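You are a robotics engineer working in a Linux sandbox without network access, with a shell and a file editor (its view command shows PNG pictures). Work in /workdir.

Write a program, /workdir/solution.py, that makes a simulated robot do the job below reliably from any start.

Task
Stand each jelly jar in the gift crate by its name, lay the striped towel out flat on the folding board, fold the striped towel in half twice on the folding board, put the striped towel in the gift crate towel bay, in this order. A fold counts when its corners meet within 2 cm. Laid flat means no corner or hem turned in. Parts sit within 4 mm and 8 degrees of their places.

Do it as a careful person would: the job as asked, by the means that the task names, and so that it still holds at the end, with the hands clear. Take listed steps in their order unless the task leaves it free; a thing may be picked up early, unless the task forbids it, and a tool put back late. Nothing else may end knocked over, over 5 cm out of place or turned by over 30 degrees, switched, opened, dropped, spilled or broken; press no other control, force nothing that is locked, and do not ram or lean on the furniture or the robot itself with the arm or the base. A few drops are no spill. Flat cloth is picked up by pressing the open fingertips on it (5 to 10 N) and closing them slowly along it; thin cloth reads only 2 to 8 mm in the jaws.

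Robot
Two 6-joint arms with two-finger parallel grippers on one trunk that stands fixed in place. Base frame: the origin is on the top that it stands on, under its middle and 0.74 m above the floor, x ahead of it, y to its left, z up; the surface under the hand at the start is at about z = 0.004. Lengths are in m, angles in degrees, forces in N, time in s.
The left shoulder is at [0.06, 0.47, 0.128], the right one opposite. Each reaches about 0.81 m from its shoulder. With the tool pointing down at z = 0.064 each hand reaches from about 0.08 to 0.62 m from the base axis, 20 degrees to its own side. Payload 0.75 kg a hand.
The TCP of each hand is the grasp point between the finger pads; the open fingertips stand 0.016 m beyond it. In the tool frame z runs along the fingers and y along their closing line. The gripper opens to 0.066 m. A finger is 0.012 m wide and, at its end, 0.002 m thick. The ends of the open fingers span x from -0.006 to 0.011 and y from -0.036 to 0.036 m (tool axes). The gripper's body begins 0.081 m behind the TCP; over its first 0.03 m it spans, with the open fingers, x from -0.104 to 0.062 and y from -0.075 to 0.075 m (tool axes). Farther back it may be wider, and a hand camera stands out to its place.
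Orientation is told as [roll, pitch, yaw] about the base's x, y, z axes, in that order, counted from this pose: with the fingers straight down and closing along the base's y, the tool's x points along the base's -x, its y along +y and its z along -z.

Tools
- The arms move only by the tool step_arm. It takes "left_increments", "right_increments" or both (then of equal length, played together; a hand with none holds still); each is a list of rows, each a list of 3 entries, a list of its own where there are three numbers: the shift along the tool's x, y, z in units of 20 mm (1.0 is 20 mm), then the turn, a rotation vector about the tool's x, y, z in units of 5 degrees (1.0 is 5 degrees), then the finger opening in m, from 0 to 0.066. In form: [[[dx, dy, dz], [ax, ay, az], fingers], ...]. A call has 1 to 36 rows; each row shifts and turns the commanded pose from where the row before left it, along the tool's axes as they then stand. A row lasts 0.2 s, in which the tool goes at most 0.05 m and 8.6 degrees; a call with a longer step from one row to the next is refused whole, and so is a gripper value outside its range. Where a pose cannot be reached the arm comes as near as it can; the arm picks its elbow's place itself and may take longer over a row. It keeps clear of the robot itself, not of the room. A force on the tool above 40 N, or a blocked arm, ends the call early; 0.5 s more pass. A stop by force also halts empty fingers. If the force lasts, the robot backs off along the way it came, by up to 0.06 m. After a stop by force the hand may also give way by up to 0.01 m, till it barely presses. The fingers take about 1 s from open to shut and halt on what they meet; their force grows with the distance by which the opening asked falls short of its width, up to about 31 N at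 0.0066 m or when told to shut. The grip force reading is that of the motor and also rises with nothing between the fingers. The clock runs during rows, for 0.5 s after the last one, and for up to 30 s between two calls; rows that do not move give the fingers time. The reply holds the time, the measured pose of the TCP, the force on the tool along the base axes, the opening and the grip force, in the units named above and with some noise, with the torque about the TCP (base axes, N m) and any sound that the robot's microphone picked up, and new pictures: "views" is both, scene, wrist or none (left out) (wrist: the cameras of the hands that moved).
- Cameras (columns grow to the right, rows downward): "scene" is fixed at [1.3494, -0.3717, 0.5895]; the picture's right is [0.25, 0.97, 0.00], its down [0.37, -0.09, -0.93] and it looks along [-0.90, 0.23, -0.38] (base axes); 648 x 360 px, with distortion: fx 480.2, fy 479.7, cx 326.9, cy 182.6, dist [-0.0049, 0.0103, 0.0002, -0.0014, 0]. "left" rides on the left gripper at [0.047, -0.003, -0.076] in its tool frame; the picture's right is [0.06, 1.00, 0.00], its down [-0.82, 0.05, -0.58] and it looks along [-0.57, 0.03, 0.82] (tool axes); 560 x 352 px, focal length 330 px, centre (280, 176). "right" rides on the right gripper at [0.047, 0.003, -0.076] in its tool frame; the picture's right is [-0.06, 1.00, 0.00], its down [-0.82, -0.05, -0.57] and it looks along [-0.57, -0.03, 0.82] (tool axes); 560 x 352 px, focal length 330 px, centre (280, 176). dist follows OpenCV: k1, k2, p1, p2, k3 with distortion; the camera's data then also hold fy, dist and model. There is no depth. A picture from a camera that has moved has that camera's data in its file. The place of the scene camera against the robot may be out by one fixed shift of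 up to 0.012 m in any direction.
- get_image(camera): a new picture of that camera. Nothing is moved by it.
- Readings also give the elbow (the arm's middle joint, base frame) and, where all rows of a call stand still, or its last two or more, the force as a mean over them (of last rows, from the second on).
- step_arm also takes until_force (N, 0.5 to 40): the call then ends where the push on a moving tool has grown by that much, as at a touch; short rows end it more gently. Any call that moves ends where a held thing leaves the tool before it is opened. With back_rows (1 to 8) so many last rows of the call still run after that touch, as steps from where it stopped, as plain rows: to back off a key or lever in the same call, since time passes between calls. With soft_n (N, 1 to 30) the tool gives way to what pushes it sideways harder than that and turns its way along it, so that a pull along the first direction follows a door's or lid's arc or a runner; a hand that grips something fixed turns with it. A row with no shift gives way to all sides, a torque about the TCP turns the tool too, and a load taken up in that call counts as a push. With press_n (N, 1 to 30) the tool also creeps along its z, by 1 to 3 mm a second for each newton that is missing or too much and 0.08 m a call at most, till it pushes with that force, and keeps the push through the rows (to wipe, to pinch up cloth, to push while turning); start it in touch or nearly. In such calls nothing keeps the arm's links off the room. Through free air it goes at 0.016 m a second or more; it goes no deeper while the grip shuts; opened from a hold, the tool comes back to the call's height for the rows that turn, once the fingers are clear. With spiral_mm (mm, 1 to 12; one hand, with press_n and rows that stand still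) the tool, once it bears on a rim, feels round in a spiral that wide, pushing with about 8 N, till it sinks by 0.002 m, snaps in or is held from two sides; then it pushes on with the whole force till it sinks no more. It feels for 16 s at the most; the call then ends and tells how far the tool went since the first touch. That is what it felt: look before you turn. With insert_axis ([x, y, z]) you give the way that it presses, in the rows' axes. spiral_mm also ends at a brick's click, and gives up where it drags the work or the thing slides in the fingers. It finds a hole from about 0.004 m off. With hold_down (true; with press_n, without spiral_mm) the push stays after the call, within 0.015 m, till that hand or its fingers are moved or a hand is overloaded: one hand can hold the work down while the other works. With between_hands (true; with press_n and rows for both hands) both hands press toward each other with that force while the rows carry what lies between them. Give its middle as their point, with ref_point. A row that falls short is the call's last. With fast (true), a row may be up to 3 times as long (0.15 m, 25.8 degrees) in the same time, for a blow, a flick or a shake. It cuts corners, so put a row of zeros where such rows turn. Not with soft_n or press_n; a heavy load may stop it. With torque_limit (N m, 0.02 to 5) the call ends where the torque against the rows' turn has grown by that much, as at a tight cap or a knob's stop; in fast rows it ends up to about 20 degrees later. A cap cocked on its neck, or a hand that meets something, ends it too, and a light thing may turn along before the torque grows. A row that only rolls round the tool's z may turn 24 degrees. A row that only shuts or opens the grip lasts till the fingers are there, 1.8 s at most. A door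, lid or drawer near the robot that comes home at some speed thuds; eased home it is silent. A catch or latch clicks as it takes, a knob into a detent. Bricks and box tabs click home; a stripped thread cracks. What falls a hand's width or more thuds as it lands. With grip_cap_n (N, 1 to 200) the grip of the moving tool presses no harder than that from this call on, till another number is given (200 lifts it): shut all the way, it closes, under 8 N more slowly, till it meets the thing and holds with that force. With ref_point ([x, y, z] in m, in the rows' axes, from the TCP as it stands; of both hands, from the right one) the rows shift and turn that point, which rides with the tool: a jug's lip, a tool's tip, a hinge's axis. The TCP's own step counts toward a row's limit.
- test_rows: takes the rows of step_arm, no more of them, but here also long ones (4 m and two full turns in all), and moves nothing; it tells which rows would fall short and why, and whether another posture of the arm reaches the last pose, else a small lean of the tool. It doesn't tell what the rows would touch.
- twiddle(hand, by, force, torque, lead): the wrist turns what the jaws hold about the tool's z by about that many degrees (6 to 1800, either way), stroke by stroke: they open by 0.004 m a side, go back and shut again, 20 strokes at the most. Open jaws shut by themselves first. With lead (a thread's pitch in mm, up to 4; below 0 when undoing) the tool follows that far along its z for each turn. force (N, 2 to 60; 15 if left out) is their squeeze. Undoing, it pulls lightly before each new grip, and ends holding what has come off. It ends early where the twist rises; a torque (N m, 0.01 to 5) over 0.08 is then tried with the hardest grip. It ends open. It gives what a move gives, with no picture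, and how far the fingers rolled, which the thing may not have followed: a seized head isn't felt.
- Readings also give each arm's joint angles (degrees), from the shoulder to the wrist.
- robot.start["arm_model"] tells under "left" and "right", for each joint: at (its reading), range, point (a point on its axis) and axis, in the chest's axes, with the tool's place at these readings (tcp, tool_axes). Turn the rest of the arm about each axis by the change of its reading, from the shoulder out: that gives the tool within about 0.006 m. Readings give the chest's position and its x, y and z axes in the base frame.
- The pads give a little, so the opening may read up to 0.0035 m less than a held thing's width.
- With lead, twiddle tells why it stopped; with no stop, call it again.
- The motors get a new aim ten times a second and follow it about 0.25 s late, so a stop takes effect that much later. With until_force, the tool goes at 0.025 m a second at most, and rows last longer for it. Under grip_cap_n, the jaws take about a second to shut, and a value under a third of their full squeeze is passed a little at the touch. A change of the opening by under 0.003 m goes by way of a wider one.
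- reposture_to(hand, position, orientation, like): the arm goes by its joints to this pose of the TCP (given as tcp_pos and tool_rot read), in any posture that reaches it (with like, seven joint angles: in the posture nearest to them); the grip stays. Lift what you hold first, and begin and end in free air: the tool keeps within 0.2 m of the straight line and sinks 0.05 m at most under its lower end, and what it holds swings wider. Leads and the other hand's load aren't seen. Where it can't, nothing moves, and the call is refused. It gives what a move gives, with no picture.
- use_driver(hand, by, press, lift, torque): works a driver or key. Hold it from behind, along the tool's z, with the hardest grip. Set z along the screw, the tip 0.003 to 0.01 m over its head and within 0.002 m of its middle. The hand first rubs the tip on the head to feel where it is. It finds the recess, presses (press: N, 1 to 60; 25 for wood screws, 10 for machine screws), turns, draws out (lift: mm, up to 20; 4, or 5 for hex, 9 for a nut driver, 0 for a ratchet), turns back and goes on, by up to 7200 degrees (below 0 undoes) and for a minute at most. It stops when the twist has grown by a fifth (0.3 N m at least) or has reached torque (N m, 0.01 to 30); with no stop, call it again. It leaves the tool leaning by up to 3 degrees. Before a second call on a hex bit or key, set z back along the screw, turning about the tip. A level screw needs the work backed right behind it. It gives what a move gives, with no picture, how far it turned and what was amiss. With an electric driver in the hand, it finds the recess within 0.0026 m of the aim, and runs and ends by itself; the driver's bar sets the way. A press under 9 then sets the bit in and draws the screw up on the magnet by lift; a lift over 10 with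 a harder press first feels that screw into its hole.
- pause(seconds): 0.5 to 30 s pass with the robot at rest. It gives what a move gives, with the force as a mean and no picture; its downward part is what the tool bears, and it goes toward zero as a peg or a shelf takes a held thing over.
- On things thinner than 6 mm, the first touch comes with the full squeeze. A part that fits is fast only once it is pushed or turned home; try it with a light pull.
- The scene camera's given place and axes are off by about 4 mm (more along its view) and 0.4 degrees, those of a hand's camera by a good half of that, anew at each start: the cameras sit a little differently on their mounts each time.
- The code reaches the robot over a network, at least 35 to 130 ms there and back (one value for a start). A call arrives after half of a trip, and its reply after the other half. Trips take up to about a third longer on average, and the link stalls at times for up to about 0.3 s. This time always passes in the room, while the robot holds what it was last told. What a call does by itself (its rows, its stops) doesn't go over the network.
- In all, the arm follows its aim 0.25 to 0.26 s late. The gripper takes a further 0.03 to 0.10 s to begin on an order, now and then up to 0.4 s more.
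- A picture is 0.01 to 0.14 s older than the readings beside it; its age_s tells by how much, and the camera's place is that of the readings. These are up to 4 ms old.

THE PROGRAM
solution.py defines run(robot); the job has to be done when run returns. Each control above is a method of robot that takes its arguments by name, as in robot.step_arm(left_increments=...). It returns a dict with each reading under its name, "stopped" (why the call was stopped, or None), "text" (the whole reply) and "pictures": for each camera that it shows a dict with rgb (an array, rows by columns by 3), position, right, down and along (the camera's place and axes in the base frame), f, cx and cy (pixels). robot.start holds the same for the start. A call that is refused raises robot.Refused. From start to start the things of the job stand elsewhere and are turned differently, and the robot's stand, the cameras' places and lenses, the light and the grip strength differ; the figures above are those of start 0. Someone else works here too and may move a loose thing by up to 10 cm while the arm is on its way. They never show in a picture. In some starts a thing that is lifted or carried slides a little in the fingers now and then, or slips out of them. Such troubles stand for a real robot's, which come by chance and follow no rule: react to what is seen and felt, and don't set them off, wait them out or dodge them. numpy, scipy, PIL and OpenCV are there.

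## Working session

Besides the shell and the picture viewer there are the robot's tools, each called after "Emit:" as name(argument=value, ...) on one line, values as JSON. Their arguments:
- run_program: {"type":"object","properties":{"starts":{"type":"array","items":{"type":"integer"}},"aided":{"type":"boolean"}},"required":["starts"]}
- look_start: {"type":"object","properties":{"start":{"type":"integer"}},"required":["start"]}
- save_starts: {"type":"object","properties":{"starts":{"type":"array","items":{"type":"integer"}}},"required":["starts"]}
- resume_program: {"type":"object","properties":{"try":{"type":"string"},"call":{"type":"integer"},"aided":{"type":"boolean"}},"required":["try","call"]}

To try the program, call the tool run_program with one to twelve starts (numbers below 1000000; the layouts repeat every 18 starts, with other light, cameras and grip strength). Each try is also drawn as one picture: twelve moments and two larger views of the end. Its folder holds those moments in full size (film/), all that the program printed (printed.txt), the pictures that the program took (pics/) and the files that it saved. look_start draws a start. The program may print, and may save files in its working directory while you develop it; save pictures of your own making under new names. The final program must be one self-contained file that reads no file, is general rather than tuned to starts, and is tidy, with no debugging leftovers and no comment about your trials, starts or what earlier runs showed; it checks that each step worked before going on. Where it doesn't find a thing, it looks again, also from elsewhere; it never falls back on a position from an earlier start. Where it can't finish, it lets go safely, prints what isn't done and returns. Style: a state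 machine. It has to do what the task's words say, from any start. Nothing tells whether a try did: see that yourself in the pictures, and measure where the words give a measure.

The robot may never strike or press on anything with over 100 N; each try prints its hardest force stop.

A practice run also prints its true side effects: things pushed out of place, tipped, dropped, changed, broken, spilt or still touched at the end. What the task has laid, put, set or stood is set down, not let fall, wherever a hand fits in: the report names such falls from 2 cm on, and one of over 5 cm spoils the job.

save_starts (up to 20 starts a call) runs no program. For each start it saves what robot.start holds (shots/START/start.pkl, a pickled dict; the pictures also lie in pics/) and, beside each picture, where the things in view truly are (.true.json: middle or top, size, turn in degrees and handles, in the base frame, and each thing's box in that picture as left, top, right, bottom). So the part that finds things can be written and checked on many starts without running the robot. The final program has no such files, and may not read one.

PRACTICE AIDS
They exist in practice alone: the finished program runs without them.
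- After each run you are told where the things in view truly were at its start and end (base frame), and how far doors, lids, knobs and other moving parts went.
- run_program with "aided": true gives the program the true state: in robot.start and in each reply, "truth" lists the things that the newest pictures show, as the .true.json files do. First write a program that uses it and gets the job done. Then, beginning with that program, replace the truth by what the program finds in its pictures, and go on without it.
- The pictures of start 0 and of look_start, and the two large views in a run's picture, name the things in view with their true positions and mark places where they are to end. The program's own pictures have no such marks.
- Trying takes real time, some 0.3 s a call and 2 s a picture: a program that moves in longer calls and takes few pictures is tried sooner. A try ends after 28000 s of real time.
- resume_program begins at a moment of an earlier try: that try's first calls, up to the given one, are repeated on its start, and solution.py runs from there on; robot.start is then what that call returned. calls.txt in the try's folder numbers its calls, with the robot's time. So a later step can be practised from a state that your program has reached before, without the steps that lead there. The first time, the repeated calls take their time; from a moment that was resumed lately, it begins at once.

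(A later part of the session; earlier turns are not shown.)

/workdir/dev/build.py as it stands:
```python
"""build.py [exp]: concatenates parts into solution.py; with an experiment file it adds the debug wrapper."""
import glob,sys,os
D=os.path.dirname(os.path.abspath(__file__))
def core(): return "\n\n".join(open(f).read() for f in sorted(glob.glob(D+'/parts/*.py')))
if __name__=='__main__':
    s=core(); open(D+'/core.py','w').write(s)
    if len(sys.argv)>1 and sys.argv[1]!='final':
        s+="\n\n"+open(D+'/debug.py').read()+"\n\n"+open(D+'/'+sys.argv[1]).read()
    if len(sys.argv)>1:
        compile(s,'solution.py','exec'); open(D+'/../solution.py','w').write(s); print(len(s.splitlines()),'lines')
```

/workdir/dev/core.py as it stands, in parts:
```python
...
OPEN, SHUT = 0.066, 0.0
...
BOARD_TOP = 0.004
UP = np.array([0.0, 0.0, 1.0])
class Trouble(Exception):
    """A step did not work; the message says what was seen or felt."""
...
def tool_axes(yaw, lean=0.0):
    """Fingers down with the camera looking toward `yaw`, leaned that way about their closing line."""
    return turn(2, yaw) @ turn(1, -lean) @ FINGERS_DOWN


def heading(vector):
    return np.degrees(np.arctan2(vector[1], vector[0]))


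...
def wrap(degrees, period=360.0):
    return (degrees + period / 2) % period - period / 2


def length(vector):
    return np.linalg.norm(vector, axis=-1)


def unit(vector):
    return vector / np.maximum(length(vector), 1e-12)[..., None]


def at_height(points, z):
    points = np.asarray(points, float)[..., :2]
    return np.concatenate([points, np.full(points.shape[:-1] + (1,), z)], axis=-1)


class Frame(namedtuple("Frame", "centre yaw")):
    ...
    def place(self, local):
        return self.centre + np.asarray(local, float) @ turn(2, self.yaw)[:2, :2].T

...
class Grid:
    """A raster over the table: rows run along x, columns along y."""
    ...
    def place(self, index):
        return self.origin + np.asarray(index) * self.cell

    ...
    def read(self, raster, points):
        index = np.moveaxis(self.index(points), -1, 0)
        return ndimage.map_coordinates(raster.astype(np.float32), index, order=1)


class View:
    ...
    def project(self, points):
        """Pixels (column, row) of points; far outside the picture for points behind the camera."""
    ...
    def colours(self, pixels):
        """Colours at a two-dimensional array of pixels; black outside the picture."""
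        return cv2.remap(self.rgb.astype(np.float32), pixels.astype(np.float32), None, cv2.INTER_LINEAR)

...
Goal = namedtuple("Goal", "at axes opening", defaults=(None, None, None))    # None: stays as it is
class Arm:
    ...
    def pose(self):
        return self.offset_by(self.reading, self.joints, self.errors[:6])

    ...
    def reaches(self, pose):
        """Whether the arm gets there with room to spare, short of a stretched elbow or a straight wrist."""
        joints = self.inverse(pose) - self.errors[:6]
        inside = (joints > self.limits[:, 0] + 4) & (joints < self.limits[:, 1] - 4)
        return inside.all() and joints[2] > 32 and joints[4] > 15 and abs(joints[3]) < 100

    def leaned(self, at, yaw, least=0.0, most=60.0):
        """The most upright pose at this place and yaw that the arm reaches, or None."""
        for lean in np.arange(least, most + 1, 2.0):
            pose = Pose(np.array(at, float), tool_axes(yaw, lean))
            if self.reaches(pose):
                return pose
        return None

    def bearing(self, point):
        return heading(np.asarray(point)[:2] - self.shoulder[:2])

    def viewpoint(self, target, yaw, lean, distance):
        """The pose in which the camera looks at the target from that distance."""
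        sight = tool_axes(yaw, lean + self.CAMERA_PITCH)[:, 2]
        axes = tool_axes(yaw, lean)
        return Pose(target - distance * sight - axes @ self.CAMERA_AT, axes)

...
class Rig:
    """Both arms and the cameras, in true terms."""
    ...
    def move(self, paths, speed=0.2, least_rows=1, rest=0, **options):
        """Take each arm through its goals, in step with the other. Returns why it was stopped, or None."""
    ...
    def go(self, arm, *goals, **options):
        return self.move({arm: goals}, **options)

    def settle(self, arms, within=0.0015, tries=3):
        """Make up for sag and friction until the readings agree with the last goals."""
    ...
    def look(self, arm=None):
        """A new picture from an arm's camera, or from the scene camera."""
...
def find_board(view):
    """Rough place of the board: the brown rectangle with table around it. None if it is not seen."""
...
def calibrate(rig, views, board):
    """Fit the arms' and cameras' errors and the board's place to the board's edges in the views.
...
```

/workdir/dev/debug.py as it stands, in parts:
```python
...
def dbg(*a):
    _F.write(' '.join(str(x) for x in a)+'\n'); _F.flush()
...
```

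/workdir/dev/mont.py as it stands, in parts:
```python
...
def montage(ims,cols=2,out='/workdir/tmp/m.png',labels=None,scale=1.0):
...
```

```bash
cd /workdir/dev; cat > show.py <<'EOF'
"""show.py run_start [pics a-b or list] [cols] [scale] [cam]"""
import sys,glob,pickle,cv2,numpy as np
from mont import montage
def load(name):
    r,s=name.split('_'); return pickle.load(open(glob.glob('/workdir/runs/%03d_*start%s/dump.pkl'%(int(r),s))[0],'rb'))
def rgb(v): return cv2.imdecode(v['png'],1)
if __name__=='__main__':
    ims=[];lab=[]
    for name in sys.argv[1].split(','):
        V=load(name)['views']; idx=[]
        for p in (sys.argv[2] if len(sys.argv)>2 else '7:').split(','):
            if ':' in p: a,b=p.split(':'); idx+=list(range(len(V)))[slice(int(a) if a else None,int(b) if b else None)]
            elif p.lstrip('-').isdigit(): idx+=[int(p)%len(V)] if int(p)<len(V) else []
            else: idx+=[i for i,v in enumerate(V) if p in v['where']]
        for i in idx:
            if len(sys.argv)>5 and V[i]['cam'] not in sys.argv[5]: continue
            ims.append(rgb(V[i])[...,::-1]); lab.append('%s p%d t%.0f %s %s'%(name,i,V[i]['t'],V[i]['cam'][0],V[i]['where'].split('<')[0]))
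    montage(ims,int(sys.argv[3]) if len(sys.argv)>3 else 4,labels=lab,scale=float(sys.argv[4]) if len(sys.argv)>4 else 0.55)
EOF
grep -hE 'pressed|pinched|real|apex|stopped' ../runs/007_start{1,2,8,14}/dbg.txt | cut -c1-220; python3 show.py 7_1,7_2 7:
```

```text
pressed [array([ 0.4859,  1.9398, -0.2293])]
#24 t34 pinch<run<run {'press_n': 7} R8 [0.4813, -0.3031, 0.0198] [-0.5, -2.4, 52.2] F[2.7, 1.0, 2.7] w0.0052 stopped in row 5 (right hand): the held thing left the tool; the commanded pose is now the measured one
pinched [(array([-1.6971,  6.8606, -0.4447]), 0.0052)]
pressed [array([ 3.046 , -6.2889,  6.025 ])]
pinched [(array([ 7.0775, -8.967 ,  6.2066]), 0.0075)]
#37 t57 run<run<<module>  L10 [0.1995, 0.0925, 0.248] [-2.8, -19.3, -79.1] F[0.0, 0.2, 0.6] w0.0 R10 [0.2049, -0.2644, 0.2517] [-1.2, -21.0, 82.0] F[-0.6, -0.4, -1.0] w0.0014 stopped in row 10 (left hand): the held thing
apex 3 [0.     0.0558 0.2614 0.204 ]
pressed [array([1.1347, 1.9141, 1.081 ])]
pinched [(array([2.2506, 0.0326, 1.509 ]), 0.0017)]
#51 t77 run<run<<module>  L11 [0.4201, 0.0928, 0.0841] [-2.4, -0.9, -68.1] F[-10.3, 10.7, -1.9] w0.0 R11 [0.3051, -0.2352, 0.0665] [-0.5, -1.2, 81.6] F[-2.0, -0.8, 1.1] w0.0 stopped in row 4 (right hand): the held thing 
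real time 225
pressed [array([ 0.1441, -0.1585, -5.1116])]
pinched [(array([ 3.629 ,  1.4011, -4.824 ]), 0.0031)]
pressed [array([ 2.2797, -5.5772,  5.925 ])]
pinched [(array([ -0.6719, -13.7403,   5.7796]), 0.0)]
apex 3 [0.     0.1095 0.1501 0.1609]
pressed [array([-0.4933, -0.207 ,  0.9584])]
pinched [(array([ 1.2972, -1.1615,  1.3225]), 0.0012)]
real time 230
pressed [array([0.9914, 2.1789, 0.2713])]
pinched [(array([1.2818, 2.5934, 0.545 ]), 0.0022)]
pressed [array([ 7.2096, -9.9148,  6.0326])]
#37 t56 pinch<run<run {'press_n': 7} L8 [0.4122, -0.1585, 0.0635] [0.2, -41.2, -81.3] F[-10.1, 15.9, 3.4] w0.0114 stopped in row 4 (left hand): the force on the tool passed its limit at 40 N (the readings are from after 
pinched [(array([  5.9575, -17.8019,  38.2384]), 0.0114)]
apex 3 [0.     0.173  0.1283 0.2123]
pressed [array([ 1.228 , -0.1271, -0.7718])]
pinched [(array([ 2.6109, -2.4332, -0.5756]), 0.0026)]
real time 226
pressed [array([ 3.2874,  2.1826, -4.259 ])]
pinched [(array([ 3.7087,  3.084 , -4.3333]), 0.0025)]
pressed [array([ 0.0842, -1.6805, -0.7035])]
pinched [(array([ 2.7571, -2.9955, -0.5943]), 0.0022)]
apex 3 [0.     0.1833 0.3413 0.3035]
pressed [array([ 2.2779, -0.2863,  0.1912])]
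pinched [(array([ 4.0421, -3.3539, -0.0184]), 0.0)]
real time 265
```

View /workdir/tmp/m.png

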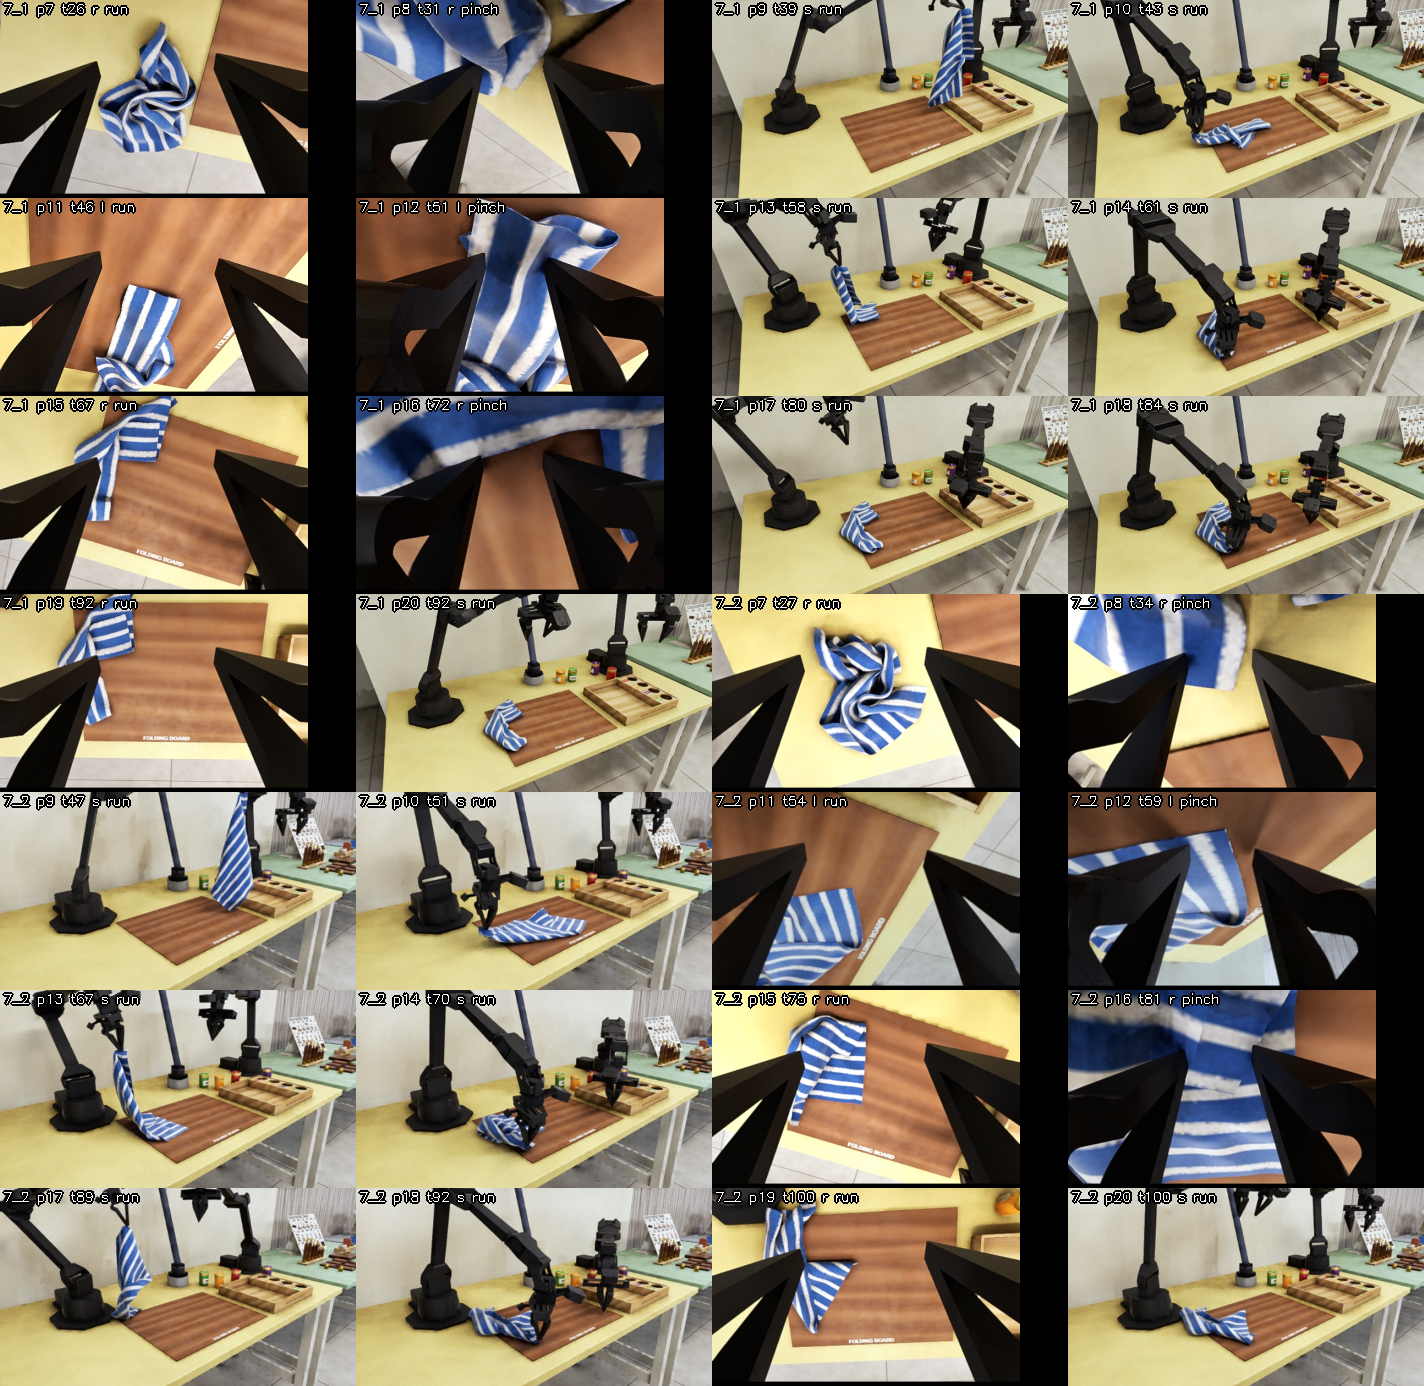

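```bash
cd /workdir/dev; cat > parts/40_outline.py <<'EOF'
# ---------------------------------------------------------------- seeing the towel

Tip = namedtuple("Tip", "at inward angle")      # a point of the outline that sticks out


def disc(radius):
    return np.uint8(length(np.moveaxis(np.indices((2 * radius + 1,) * 2), 0, -1) - radius) <= radius + 0.3)


def finger_mask(views):
    """The pixels that the open fingers cover: those that are dark in all these views of one hand."""
    dark = np.max([view.rgb.max(axis=2) for view in views], axis=0) < 95
    return cv2.dilate(cv2.morphologyEx(np.uint8(dark), cv2.MORPH_OPEN, disc(2)), disc(5)) > 0


class Outline:
    """The towel as seen from above, from one or more views. Where views overlap, the first counts."""

    def __init__(self, views, centre, half=0.35, z=BOARD_TOP + 0.002, cell=0.001):
        self.grid = Grid(centre, half, cell)
        self.rgb = np.zeros(self.grid.shape + (3,), np.float32)
        self.seen = np.zeros(self.grid.shape, bool)
        for view in views:
            pixels = view.project(at_height(self.grid.points(), z)).astype(np.float32)
            free = np.pad(np.ones(np.subtract(view.rgb.shape[:2], 4), np.uint8), 2)
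            if view.arm:
                free[view.arm.fingers] = 0
            new = (cv2.remap(free, pixels, None, cv2.INTER_NEAREST) > 0) & ~self.seen
            self.rgb[new] = view.colours(pixels)[new]
            self.seen |= new
        red, green, blue = np.moveaxis(self.rgb + 4, -1, 0)
        self.blue = self.seen & (blue > 1.25 * red) & (blue > 1.05 * green) & (blue > 35)
        self.blue = cv2.morphologyEx(np.uint8(self.blue), cv2.MORPH_OPEN, disc(1)) > 0
        white = self.seen & (blue > 0.76 * red) & (blue > 70)
        near_blue = ndimage.distance_transform_edt(~self.blue) * cell < 0.012
        cloth = np.uint8(self.blue | (white & near_blue))
        cloth = cv2.morphologyEx(cloth, cv2.MORPH_CLOSE, disc(round(0.003 / cell)))
        parts, count = ndimage.label(cloth)
        self.mask = np.zeros(self.grid.shape, bool)
        if count:
            self.mask = ndimage.binary_fill_holes(parts == 1 + np.bincount(parts[self.blue], minlength=2)[1:].argmax())
        self.area = self.mask.sum() * cell ** 2
        self.points = self.grid.place(np.argwhere(self.mask))
        self.hidden = ndimage.distance_transform_edt(self.seen) * cell     # distance to what is not seen

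    def border(self):
        """The outline's points in order, and whether each is a true edge rather than the end of the view."""
        contours, _ = cv2.findContours(np.uint8(self.mask), cv2.RETR_EXTERNAL, cv2.CHAIN_APPROX_NONE)
        index = max(contours, key=len)[:, 0, ::-1]
        return self.grid.place(index), self.hidden[tuple(index.T)] > 0.004

    def tips(self, radius=0.03):
        """The corners of the outline, sharpest first."""
        if self.area < 0.001:
            return []
        points, true_edge = self.border()
        kernel = disc(round(radius / self.grid.cell)).astype(np.float32)
        cover = cv2.filter2D(np.float32(self.mask | ~self.seen), -1, kernel / kernel.sum())
        angles = 360 * self.grid.read(cover, points)
        sharpest = ndimage.minimum_filter1d(angles, round(1.6 * radius / self.grid.cell), mode="wrap")
        tips = []
        for i in sorted(np.flatnonzero((angles == sharpest) & (angles < 150) & true_edge), key=angles.__getitem__):
            if all(length(points[i] - tip.at) > 0.02 for tip in tips):
                around = self.points[length(self.points - points[i]) < 1.3 * radius]
                tips.append(Tip(points[i], unit(around.mean(axis=0) - points[i]), angles[i]))
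        return tips
EOF
cat >> debug.py <<'EOF'
def draw(o,name,pts=(),tips=True):
    im=np.uint8(o.rgb[...,::-1]).copy()
    cs,_=cv2.findContours(np.uint8(o.mask),cv2.RETR_EXTERNAL,cv2.CHAIN_APPROX_NONE); cv2.drawContours(im,cs,-1,(0,255,0),1)
    px=lambda p:tuple(int(round(x)) for x in o.grid.index(p)[::-1])
    for t in (o.tips() if tips else []):
        cv2.line(im,px(t.at),px(t.at+0.025*t.inward),(0,0,255),2); cv2.putText(im,'%d'%t.angle,px(t.at-0.015*t.inward),0,0.5,(255,0,255),2)
    for p in pts: cv2.circle(im,px(np.asarray(p)),5,(0,255,255),2)
    cv2.imwrite('o_%s.png'%name,im)
EOF
cat > common.py <<'EOF'
def survey(rig):
    scene=rig.look(); board=find_board(scene); views=[scene]
    L,R=rig.left,rig.right
    home={a:Goal([0.33,a.side*0.36,0.25],tool_axes(-a.side*30),OPEN) for a in rig.arms}
    rig.move({a:[home[a]] for a in rig.arms},speed=0.25)
    for arm,plan in((L,[(-105,0,.35,.1),(-75,15,.35,0),(-60,0,.42,.1)]),(R,[(-15,-25,.35,0),(90,15,.35,-.05),(150,-35,.35,-.05)])):
        for yaw,lean,dist,dy in plan:
            rig.go(arm,arm.viewpoint(at_height(board.place([0,dy]),BOARD_TOP),yaw,lean,dist),speed=0.25,rest=1); views.append(rig.look(arm))
        rig.go(arm,home[arm],speed=0.25)
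        arm.fingers=finger_mask(views[-3:])
    board,n=calibrate(rig,views,board)
    dbg('board',board,n,L.errors,R.errors)
    return board,home
def true_corners(rig):
    return np.array(rig.robot.truth['striped towel']['own_corners'])
def peek(rig,arm,xy,dist=0.3,yaw=None,z=0.006,half=0.3):
    yaw=arm.bearing(xy) if yaw is None else yaw
    for lean in range(-35,40,5):
        p=arm.viewpoint(at_height(xy,z),yaw,lean,dist)
        if arm.reaches(p) and length(p.at[:2]-arm.shoulder[:2])>0.13: break
    rig.go(arm,(*p,OPEN),rest=1,speed=0.25); v=rig.look(arm); o=Outline([v],xy,half,z); o.view=v
    draw(o,'%02d'%(len(rig.robot.views)-1),true_corners(rig)); return o
def pinch(rig,targets,opening=0.035,force=7,pics=False,mode='press',depth=0.01,rows=6):
    """targets {arm:(xy,yaw,z)}"""
    P={a:G(a,[*t[0],t[2]],t[1]) for a,t in targets.items()}
    rig.move({a:[(p.at+0.06*UP,G(a,p.at+0.06*UP,targets[a][1]).axes,opening),(p.at+0.02*UP,p.axes)] for a,p in P.items()})
    rig.settle(list(P),0.002,2)
    if mode=='press':
        rig.move({a:[(p.at+0.004*UP,)] for a,p in P.items()},speed=0.05)
        rig.move({a:[Goal()] for a in P},least_rows=4,press_n=force)
        kw=dict(press_n=force)
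    else:
        rig.move({a:[(p.at-depth*UP,)] for a,p in P.items()},speed=0.04); kw={}
    if pics: [rig.look(a) for a in P]
    dbg('pressed',[((a.pose.at-p.at)*1000,a.force) for a,p in P.items()])
    if rig.move({a:[Goal(opening=SHUT)] for a in P},least_rows=rows,rest=2,**kw): rig.move({a:[Goal(opening=SHUT)] for a in P},rest=2)
    dbg('pinched',[((a.pose.at-p.at)*1000,a.width,round(np.degrees(np.arccos(-p.axes[2,2])))) for a,p in P.items()])
    if pics: [rig.look(a) for a in P]
    return all(a.width>0.0006 for a in P)
def G(arm,at,yaw,least=0):
    p=arm.leaned(at,yaw,least,75)
    if p is None: raise Trouble('unreachable %s %s %s'%(arm.name,at,yaw))
    return p
def nearest_yaw(arm,tip,period=180):
    b=arm.bearing(tip.at); return b+wrap(heading(tip.inward)-b,period)
def release(rig,arms,opening=0.035):
    rig.move({a:[(None,None,opening)] for a in arms},rest=2)
    rig.move({a:[(a.goal.at+0.07*UP,)] for a in arms})
def spread(rig,board,home,mode='press'):
    L,R=rig.arms; bx,by=board.centre; robot=rig.robot
    m=np.array(robot.truth['striped towel']['centre']); o=peek(rig,R,m[:2],0.3,z=0.01)
    yl=by+0.18
    for it in range(4):
        C=true_corners(rig)
        if it==0: tip=min(o.tips(),key=lambda t:length(C[[0,2],:2]-t.at).min())
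        if not pinch(rig,{R:(tip.at+0.025*tip.inward,nearest_yaw(R,tip),0.002)},mode=mode):
            release(rig,[R]); o=peek(rig,R,tip.at); tip=min(o.tips(),key=lambda t:length(t.at-tip.at)); continue
        p=R.pose.at; x=bx-0.03
        rig.go(R,(p+0.06*UP,),G(R,[x+0.04,yl-0.47,0.25],20,20),G(R,[x+0.04,yl-0.50,0.42],20,50),rest=2,speed=0.25); rig.look()
        rig.go(R,G(R,[x+0.03,yl-0.38,0.36],30,40),G(R,[x+0.02,yl-0.2,0.23],50,20),G(R,[x,yl-0.03,0.06],65),G(R,[x,yl,0.012],65)); rig.look()
        A=R.pose.at[:2]; release(rig,[R])
        o=peek(rig,R,np.array([x+0.03,yl-0.33]),0.33)
        tip=max(o.tips(),key=lambda t:length(t.at-A)); C=true_corners(rig)
        dbg('span',length(tip.at-A),length(C[:,:2]-tip.at),length(C[:,:2]-A))
        if length(tip.at-A)<0.35: continue
        ol=peek(rig,L,A,0.25); ta=min(ol.tips(),key=lambda t:length(t.at-A))
        if pinch(rig,{R:(tip.at+0.025*tip.inward,nearest_yaw(R,tip),0.002),L:(ta.at+0.025*ta.inward,nearest_yaw(L,ta),0.004)},mode=mode): break
        release(rig,rig.arms); rig.go(L,home[L]); o=peek(rig,R,tip.at); tip=min(o.tips(),key=lambda t:length(t.at-tip.at))
    else: raise Trouble('no diagonal')
    x0=bx-0.08
    rig.move({L:[(L.pose.at+0.05*UP,),G(L,[x0,yl,0.24],-80,20)],R:[(R.pose.at+0.05*UP,),G(R,[x0+0.03,yl-0.34,0.24],80,20)]}); rig.settle(rig.arms,0.003,1)
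    rig.move({R:[G(R,[x0+0.03,yl-0.365,0.24],80,20)]},rest=2); rig.look()
    rig.move({a:[G(a,[x+dx,y,z],-a.side*70,0) for x,z in((x0,0.19),(x0+0.06,0.15),(x0+0.14,0.08),(x0+0.19,0.012))] for a,y,dx in((L,yl,0),(R,yl-0.365,0.03))}); rig.look()
    release(rig,[R])
    for it in range(3):
        o=peek(rig,R,np.array([x0+0.06,yl-0.22]),0.38,yaw=20); C=true_corners(rig)
        want=L.pose.at[:2]+[-0.19,-0.245]
        tip=min(o.tips(),key=lambda t:length(t.at-want)); dbg('apex',tip,length(tip.at-want),length(C[:,:2]-tip.at),length(C-L.pose.at))
        if pinch(rig,{R:(tip.at+0.025*tip.inward,nearest_yaw(R,tip),0.004)},mode=mode): break
        release(rig,[R])
    else: raise Trouble('no apex')
    yl=by+0.16
    rig.move({L:[(L.pose.at+0.05*UP,),G(L,[bx-0.13,yl,0.30],-60,20)],R:[(R.pose.at+0.05*UP,),G(R,[bx-0.13,yl-0.27,0.30],60,20)]}); rig.settle(rig.arms,0.003,1)
    rig.move({R:[G(R,[bx-0.13,yl-0.29,0.30],60,20)]},rest=2); rig.look()
    rig.move({a:[G(a,[x,y,z],-a.side*50,0) for x,z in((bx-0.14,0.25),(bx-0.08,0.21),(bx+0.02,0.12),(bx+0.105,0.03),(bx+0.11,0.01))] for a,y in((L,yl),(R,yl-0.29))}); rig.look()
    release(rig,rig.arms); rig.go(L,home[L])
    return peek(rig,R,board.centre,0.45,yaw=90)
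EOF
cat > e2.py <<'EOF'
exec(open('/workdir/dev/common.py').read())
@harness
def run(robot):
    rig=Rig(robot); L,R=rig.left,rig.right
    board,home=survey(rig)
    spread(rig,board,home,'depth'); rig.look()
EOF
python3 build.py e2.py
```

```text
594 lines
```

Emit:
run_program(starts=[1,2,4,8,14,17], aided=true)

```text
start 1: the program ran to its end; ended at 51 s after 31 calls; force stops 1, the hardest at 40 N; side effects: none; picture: runs/008_start1/film.png
truly, at the start (base frame, m): cherry jelly jar middle [0.156, 0.361, 0.032], turned -122.0 degrees; peach jelly jar middle [0.065, 0.113, 0.032], turned 1.0 degrees; grape jelly jar middle [0.068, 0.33, 0.032], turned -34.0 degrees; mint jelly jar middle [0.078, 0.176, 0.032], turned 83.0 degrees; striped towel middle [0.429, -0.373, 0.018], its own corners [[0.314, -0.39, 0.015], [0.369, -0.368, 0.001], [0.492, -0.298, 0.001], [0.475, -0.414, 0.045]], 26% lying open; folding board top [0.31, -0.095, 0.004], turned 90.0 degrees; gift crate towel bay top [0.345, 0.242, 0.006], turned 90.0 degrees; gift crate middle [0.345, 0.29, 0.021], turned 90.0 degrees
truly, at the end (base frame, m): cherry jelly jar middle [0.156, 0.361, 0.032], turned -122.0 degrees; peach jelly jar middle [0.065, 0.113, 0.032], turned 1.0 degrees; grape jelly jar middle [0.068, 0.33, 0.032], turned -34.0 degrees; mint jelly jar middle [0.078, 0.176, 0.032], turned 83.0 degrees; striped towel middle [0.289, 0.009, 0.015], its own corners [[0.276, 0.084, 0.067], [0.309, 0.09, 0.006], [0.251, -0.184, 0.011], [0.41, -0.091, 0.005]], 42% lying open; folding board top [0.31, -0.095, 0.004], turned 90.0 degrees; gift crate towel bay top [0.345, 0.242, 0.006], turned 90.0 degrees; gift crate middle [0.345, 0.29, 0.021],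 turned 90.0 degrees
EXC ValueError('max() iterable argument is empty')

start 2: the program ran to its end; ended at 125 s after 73 calls; force stops 2, the hardest at 49 N; side effects: none; picture: runs/008_start2/film.png
truly, at the start (base frame, m): cherry jelly jar middle [0.16, 0.224, 0.032], turned 153.0 degrees; peach jelly jar middle [0.153, 0.114, 0.032], turned -76.0 degrees; grape jelly jar middle [0.217, 0.399, 0.032], turned -114.0 degrees; mint jelly jar middle [0.085, 0.084, 0.032], turned 101.0 degrees; striped towel middle [0.349, -0.545, 0.017], its own corners [[0.235, -0.59, 0.01], [0.293, -0.526, 0.001], [0.381, -0.439, 0.001], [0.393, -0.586, 0.041]], 30% lying open; folding board top [0.31, -0.195, 0.004], turned 90.0 degrees; gift crate towel bay top [0.345, 0.142, 0.006], turned 90.0 degrees; gift crate middle [0.345, 0.19, 0.021], turned 90.0 degrees
truly, at the end (base frame, m): cherry jelly jar middle [0.16, 0.224, 0.032], turned 153.0 degrees; peach jelly jar middle [0.153, 0.114, 0.032], turned -76.0 degrees; grape jelly jar middle [0.217, 0.399, 0.032], turned -114.0 degrees; mint jelly jar middle [0.085, 0.084, 0.032], turned 101.0 degrees; striped towel middle [0.317, -0.068, 0.016], its own corners [[0.3, -0.154, 0.02], [0.195, -0.131, 0.005], [0.401, -0.009, 0.028], [0.259, -0.04, 0.032]], 29% lying open; folding board top [0.31, -0.195, 0.004], turned 90.0 degrees; gift crate towel bay top [0.345, 0.142, 0.006], turned 90.0 degrees; gift crate middle [0.345, 0.19, 0.021], turned 90.0 degrees

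start 4: the program ran to its end; ended at 128 s after 75 calls; force stops 3, the hardest at 50 N; side effects: none; picture: runs/008_start4/film.png
truly, at the start (base frame, m): cherry jelly jar middle [0.167, 0.317, 0.032], turned 14.0 degrees; peach jelly jar middle [0.077, 0.075, 0.032], turned 22.0 degrees; grape jelly jar middle [0.284, 0.449, 0.032], turned -174.0 degrees; mint jelly jar middle [0.152, 0.177, 0.032], turned -70.0 degrees; striped towel middle [0.357, -0.492, 0.019], its own corners [[0.241, -0.507, 0.004], [0.3, -0.461, 0.001], [0.442, -0.417, 0.001], [0.325, -0.533, 0.007]], 24% lying open; folding board top [0.31, -0.145, 0.004], turned 90.0 degrees; gift crate towel bay top [0.345, 0.192, 0.006], turned 90.0 degrees; gift crate middle [0.345, 0.24, 0.021], turned 90.0 degrees
truly, at the end (base frame, m): cherry jelly jar middle [0.167, 0.317, 0.032], turned 14.0 degrees; peach jelly jar middle [0.077, 0.075, 0.032], turned 22.0 degrees; grape jelly jar middle [0.284, 0.449, 0.032], turned -174.0 degrees; mint jelly jar middle [0.152, 0.177, 0.032], turned -70.0 degrees; striped towel middle [0.328, -0.026, 0.017], its own corners [[0.394, -0.073, 0.005], [0.203, -0.087, 0.005], [0.391, -0.023, 0.037], [0.248, -0.034, 0.043]], 24% lying open; folding board top [0.31, -0.145, 0.004], turned 90.0 degrees; gift crate towel bay top [0.345, 0.192, 0.006], turned 90.0 degrees; gift crate middle [0.345, 0.24, 0.021], turned 90.0 degrees

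start 8: the program ran to its end; ended at 127 s after 67 calls; force stops 0; side effects: none; picture: runs/008_start8/film.png
truly, at the start (base frame, m): cherry jelly jar middle [0.014, 0.234, 0.032], turned -66.0 degrees; peach jelly jar middle [0.077, 0.089, 0.032], turned -103.0 degrees; grape jelly jar middle [0.157, 0.259, 0.032], turned 92.0 degrees; mint jelly jar middle [-0.001, 0.126, 0.032], turned -129.0 degrees; striped towel middle [0.361, -0.423, 0.02], its own corners [[0.265, -0.479, 0.013], [0.282, -0.412, 0.006], [0.388, -0.308, 0.005], [0.32, -0.461, 0.047]], 22% lying open; folding board top [0.31, -0.145, 0.004], turned 90.0 degrees; gift crate towel bay top [0.345, 0.192, 0.006], turned 90.0 degrees; gift crate middle [0.345, 0.24, 0.021], turned 90.0 degrees
truly, at the end (base frame, m): cherry jelly jar middle [0.014, 0.234, 0.032], turned -66.0 degrees; peach jelly jar middle [0.077, 0.089, 0.032], turned -103.0 degrees; grape jelly jar middle [0.157, 0.259, 0.032], turned 92.0 degrees; mint jelly jar middle [-0.001, 0.126, 0.032], turned -129.0 degrees; striped towel middle [0.312, -0.074, 0.017], its own corners [[0.35, -0.231, 0.005], [0.364, -0.082, 0.005], [0.272, 0.048, 0.011], [0.33, -0.146, 0.019]], 30% lying open; folding board top [0.31, -0.145, 0.004], turned 90.0 degrees; gift crate towel bay top [0.345, 0.192, 0.006], turned 90.0 degrees; gift crate middle [0.345, 0.24, 0.021], turned 90.0 degrees
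EXC Trouble('no diagonal')

start 14: the program ran to its end; ended at 126 s after 69 calls; force stops 0; side effects: none; picture: runs/008_start14/film.png
truly, at the start (base frame, m): cherry jelly jar middle [0.108, 0.275, 0.032], turned -164.0 degrees; peach jelly jar middle [0.047, 0.091, 0.032], turned -88.0 degrees; grape jelly jar middle [0.035, 0.329, 0.032], turned -169.0 degrees; mint jelly jar middle [0.166, 0.151, 0.032], turned 122.0 degrees; striped towel middle [0.387, -0.465, 0.02], its own corners [[0.275, -0.493, 0.028], [0.326, -0.466, 0.001], [0.459, -0.406, 0.001], [0.387, -0.522, 0.019]], 27% lying open; folding board top [0.31, -0.145, 0.004], turned 90.0 degrees; gift crate towel bay top [0.345, 0.192, 0.006], turned 90.0 degrees; gift crate middle [0.345, 0.24, 0.021], turned 90.0 degrees
truly, at the end (base frame, m): cherry jelly jar middle [0.108, 0.275, 0.032], turned -164.0 degrees; peach jelly jar middle [0.047, 0.091, 0.032], turned -88.0 degrees; grape jelly jar middle [0.035, 0.329, 0.032], turned -169.0 degrees; mint jelly jar middle [0.166, 0.151, 0.032], turned 122.0 degrees; striped towel middle [0.269, -0.13, 0.019], its own corners [[0.216, -0.222, 0.008], [0.295, -0.292, 0.005], [0.283, -0.034, 0.005], [0.313, -0.075, 0.005]], 36% lying open; folding board top [0.31, -0.145, 0.004], turned 90.0 degrees; gift crate towel bay top [0.345, 0.192, 0.006], turned 90.0 degrees; gift crate middle [0.345, 0.24, 0.021], turned 90.0 degrees
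EXC Trouble('no diagonal')

start 17: the program ran to its end; ended at 145 s after 73 calls; force stops 3, the hardest at 51 N; side effects: none; picture: runs/008_start17/film.png
truly, at the start (base frame, m): cherry jelly jar middle [0.081, 0.219, 0.032], turned 71.0 degrees; peach jelly jar middle [0.098, 0.082, 0.032], turned 0.0 degrees; grape jelly jar middle [0.153, 0.246, 0.032], turned 1.0 degrees; mint jelly jar middle [0.161, 0.162, 0.032], turned 84.0 degrees; striped towel middle [0.325, -0.464, 0.018], its own corners [[0.236, -0.493, 0.004], [0.265, -0.468, 0.001], [0.371, -0.397, 0.006], [0.338, -0.509, 0.033]], 27% lying open; folding board top [0.31, -0.195, 0.004], turned 90.0 degrees; gift crate towel bay top [0.345, 0.142, 0.006], turned 90.0 degrees; gift crate middle [0.345, 0.19, 0.021], turned 90.0 degrees
truly, at the end (base frame, m): cherry jelly jar middle [0.081, 0.219, 0.032], turned 71.0 degrees; peach jelly jar middle [0.098, 0.082, 0.032], turned 0.0 degrees; grape jelly jar middle [0.153, 0.246, 0.032], turned 1.0 degrees; mint jelly jar middle [0.161, 0.162, 0.032], turned 84.0 degrees; striped towel middle [0.319, -0.054, 0.016], its own corners [[0.403, -0.144, 0.005], [0.182, -0.144, 0.009], [0.401, -0.049, 0.031], [0.255, 0.022, 0.003]], 33% lying open; folding board top [0.31, -0.195, 0.004], turned 90.0 degrees; gift crate towel bay top [0.345, 0.142, 0.006], turned 90.0 degrees; gift crate middle [0.345, 0.19, 0.021], turned 90.0 degrees
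```

```bash
cd /workdir/dev; for s in 1 2 4 8; do echo == $s; grep -hE 'pressed|pinched|real|apex|stopped|span' ../runs/008_start$s/dbg.txt | sed 's/array//g; s/  */ /g' | cut -c1-230; done; python3 show.py 8_2,8_8 7: 5 0.44
```

```text
== 1
pressed [(([ 0.3605, 1.0461, -2.4105]), ([-4.6, -2.5, 28.7]))]
#22 t31 pinch<spread<run R8 [0.3392, -0.3804, 0.0165] [0.5, -2.2, 9.8] F[-2.6, -1.9, 1.8] w0.02 stopped in row 2 (right hand): the force on the tool passed its limit at 40 N (the readings are from after the stop); the commanded po
pinched [(([ 0.5005, 0.1132, -1.9091]), 0.0026, 0)]
real time 159
== 2
pressed [(([-0.5661, -0.3051, -4.4413]), ([-6.6, 1.7, 35.1]))]
#22 t33 pinch<spread<run R8 [0.263, -0.5865, 0.0164] [0.1, -2.8, 8.3] F[-1.0, -2.3, 2.8] w0.0335 stopped in row 1 (right hand): the force on the tool passed its limit at 49 N (the readings are from after the stop); the commanded p
pinched [(([-0.6066, 2.7279, -4.38 ]), 0.0016, 0)]
span 0.3108640804539117 [0.3545 0.1614 0.0089 0.0862] [0.0437 0.1513 0.3106 0.2521]
pressed [(([4.9707, 2.462 , 1.3679]), ([-2.6, -1.2, 28.2]))]
pinched [(([5.9522, 5.6573, 1.384 ]), 0.002, 0)]
span 0.3590562390651583 [0.0089 0.1548 0.369 0.304 ] [0.3561 0.206 0.0106 0.0903]
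#47 t79 pinch<spread<run L4 [0.2959, -0.0307, 0.0266] [-1.4, 0.1, -42.9] F[-1.4, 2.8, 1.2] w0.0351 R4 [0.2727, -0.3497, 0.0229] [-1.8, -3.3, 83.9] F[-1.3, -1.0, 4.4] w0.0355 stopped in row 4 (right hand): the force on the tool pas
pressed [(([6.3407, 2.5268, 2.232 ]), ([-1.3, -1. , 4.4])), (([ 0.7579, -2.4307, 2.9708]), ([-1.4, 2.8, 1.2]))]
pinched [(([6.7253, 2.4293, 2.2372]), 0.0023, 0), (([ 0.8769, -2.0347, 3.7833]), 0.0035, 0)]
apex Tip(at=([ 0.2985, -0.2305]), inward=([0.998 , 0.0633]), angle=np.float32(123.53553)) 0.0910630637695132 [0.2039 0.0071 0.2655 0.0981] [0.3572 0.225 0.0346 0.1606]
pressed [(([ 2.2227, 3.0464, -0.4262]), ([-3.3, -1. , 22.5]))]
pinched [(([ 5.3242, 2.6563, -0.3278]), 0.0043, 0)]
#63 t108 spread<run<run L11 [0.4125, -0.0178, 0.0576] [-2.5, -4.1, -71.3] F[9.7, -13.0, -2.5] w0.0031 R11 [0.33, -0.2192, 0.046] [2.6, 0.7, 1.4] F[0.5, 1.4, 3.7] w0.0 stopped in row 3 (right hand): the held thing left the tool; th
real time 367
== 4
#22 t32 pinch<spread<run R4 [0.2719, -0.5168, 0.0185] [-1.2, -1.9, -5.2] F[-2.3, 0.4, 4.4] w0.0349 stopped in row 4 (right hand): the force on the tool passed its limit at 40 N (the readings are from after the stop); the commanded
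pressed [(([ 3.9191, -2.8037, 1.3454]), ([-2.3, 0.4, 4.4]))]
pinched [(([ 4.8521, -2.4164, 1.4355]), 0.0084, 0)]
span 0.3189483386094008 [0.3574 0.1457 0.0037 0.0991] [0.0434 0.1747 0.3158 0.2745]
pressed [(([4.9845, 3.9007, 4.7703]), ([-4.4, -2.4, 39.4]))]
#35 t53 pinch<spread<run R8 [0.3254, -0.2616, 0.023] [-2.1, -1.8, 74.7] F[-2.1, -0.5, 3.0] w0.0256 stopped in row 1 (right hand): the force on the tool passed its limit at 40 N (the readings are from after the stop); the commanded
pinched [(([5.4027, 4.57 , 6.0691]), 0.0027, 0)]
span 0.3755395492700957 [0.0019 0.1658 0.3543 0.3245] [0.3743 0.2978 0.0364 0.0676]
#49 t82 pinch<spread<run L4 [0.3025, 0.0099, 0.0218] [-2.2, 0.2, -96.3] F[0.8, -1.2, 0.4] w0.0349 R4 [0.25, -0.321, 0.0216] [-1.9, 0.4, 113.5] F[1.5, 1.7, 4.2] w0.0259 stopped in row 4 (right hand): the force on the tool passed it
pressed [(([2.7373, 2.5486, 4.4213]), ([1.5, 1.7, 4.2])), (([ 1.768 , -3.3886, 2.5607]), ([ 0.8, -1.2, 0.4]))]
pinched [(([3.4834, 2.8567, 4.9115]), 0.0021, 0), (([ 1.367 , -1.9661, 3.012 ]), 0.0022, 0)]
apex Tip(at=([ 0.3163, -0.2003]), inward=([0.9687, 0.2483]), angle=np.float32(109.55979)) 0.09307865679646157 [0.2076 0.0047 0.2223 0.1422] [0.3703 0.2503 0.0378 0.1947]
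pressed [(([4.0863, 2.9478, 2.5464]), ([-3.7, -1.5, 25.7]))]
pinched [(([7.8538, 2.9991, 2.3178]), 0.0039, 0)]
#65 t112 spread<run<run L11 [0.4063, 0.0452, 0.0573] [-3.8, 3.1, -71.0] F[-14.0, 15.5, -2.7] w0.0022 R11 [0.3396, -0.1946, 0.0475] [-1.7, 0.7, 19.8] F[-3.9, -3.7, 0.8] w0.0 stopped in row 4 (right hand): the held thing left the to
real time 363
== 8
pressed [(([ 6.1605, 0.4859, -1.9369]), ([-10.7, -0.1, 37.6]))]
pinched [(([ 7.1224, 0.5973, -0.8804]), 0.002, 0)]
span 0.24877246937256003 [0.2789 0.1588 0.0643 0.0896] [0.0388 0.0981 0.1846 0.1681]
pressed [(([3.622 , 3.7597, 2.6274]), ([-1.4, -2.3, 28. ]))]
pinched [(([3.2599, 8.1584, 2.7858]), 0.0035, 0)]
span 0.22139201968873856 [0.0065 0.0605 0.2437 0.2184] [0.2219 0.1928 0.0348 0.1078]
pressed [(([3.9271, 5.15 , 2.6713]), ([-3.3, -1. , 21.5]))]
pinched [(([10.1662, 5.788 , 3.0843]), 0.0077, 0)]
span 0.30139044112911884 [0.3277 0.1011 0.029 0.0722] [0.0265 0.2073 0.2728 0.2296]
pressed [(([5.108 , 5.3597, 2.8059]), ([-5.4, -4.1, 30.3]))]
pinched [(([1.504 , 8.3363, 2.5149]), 0.0035, 0)]
span 0.2736531408125169 [0.0099 0.154 0.2905 0.0889] [0.2731 0.1461 0.0178 0.186 ]
real time 367
```

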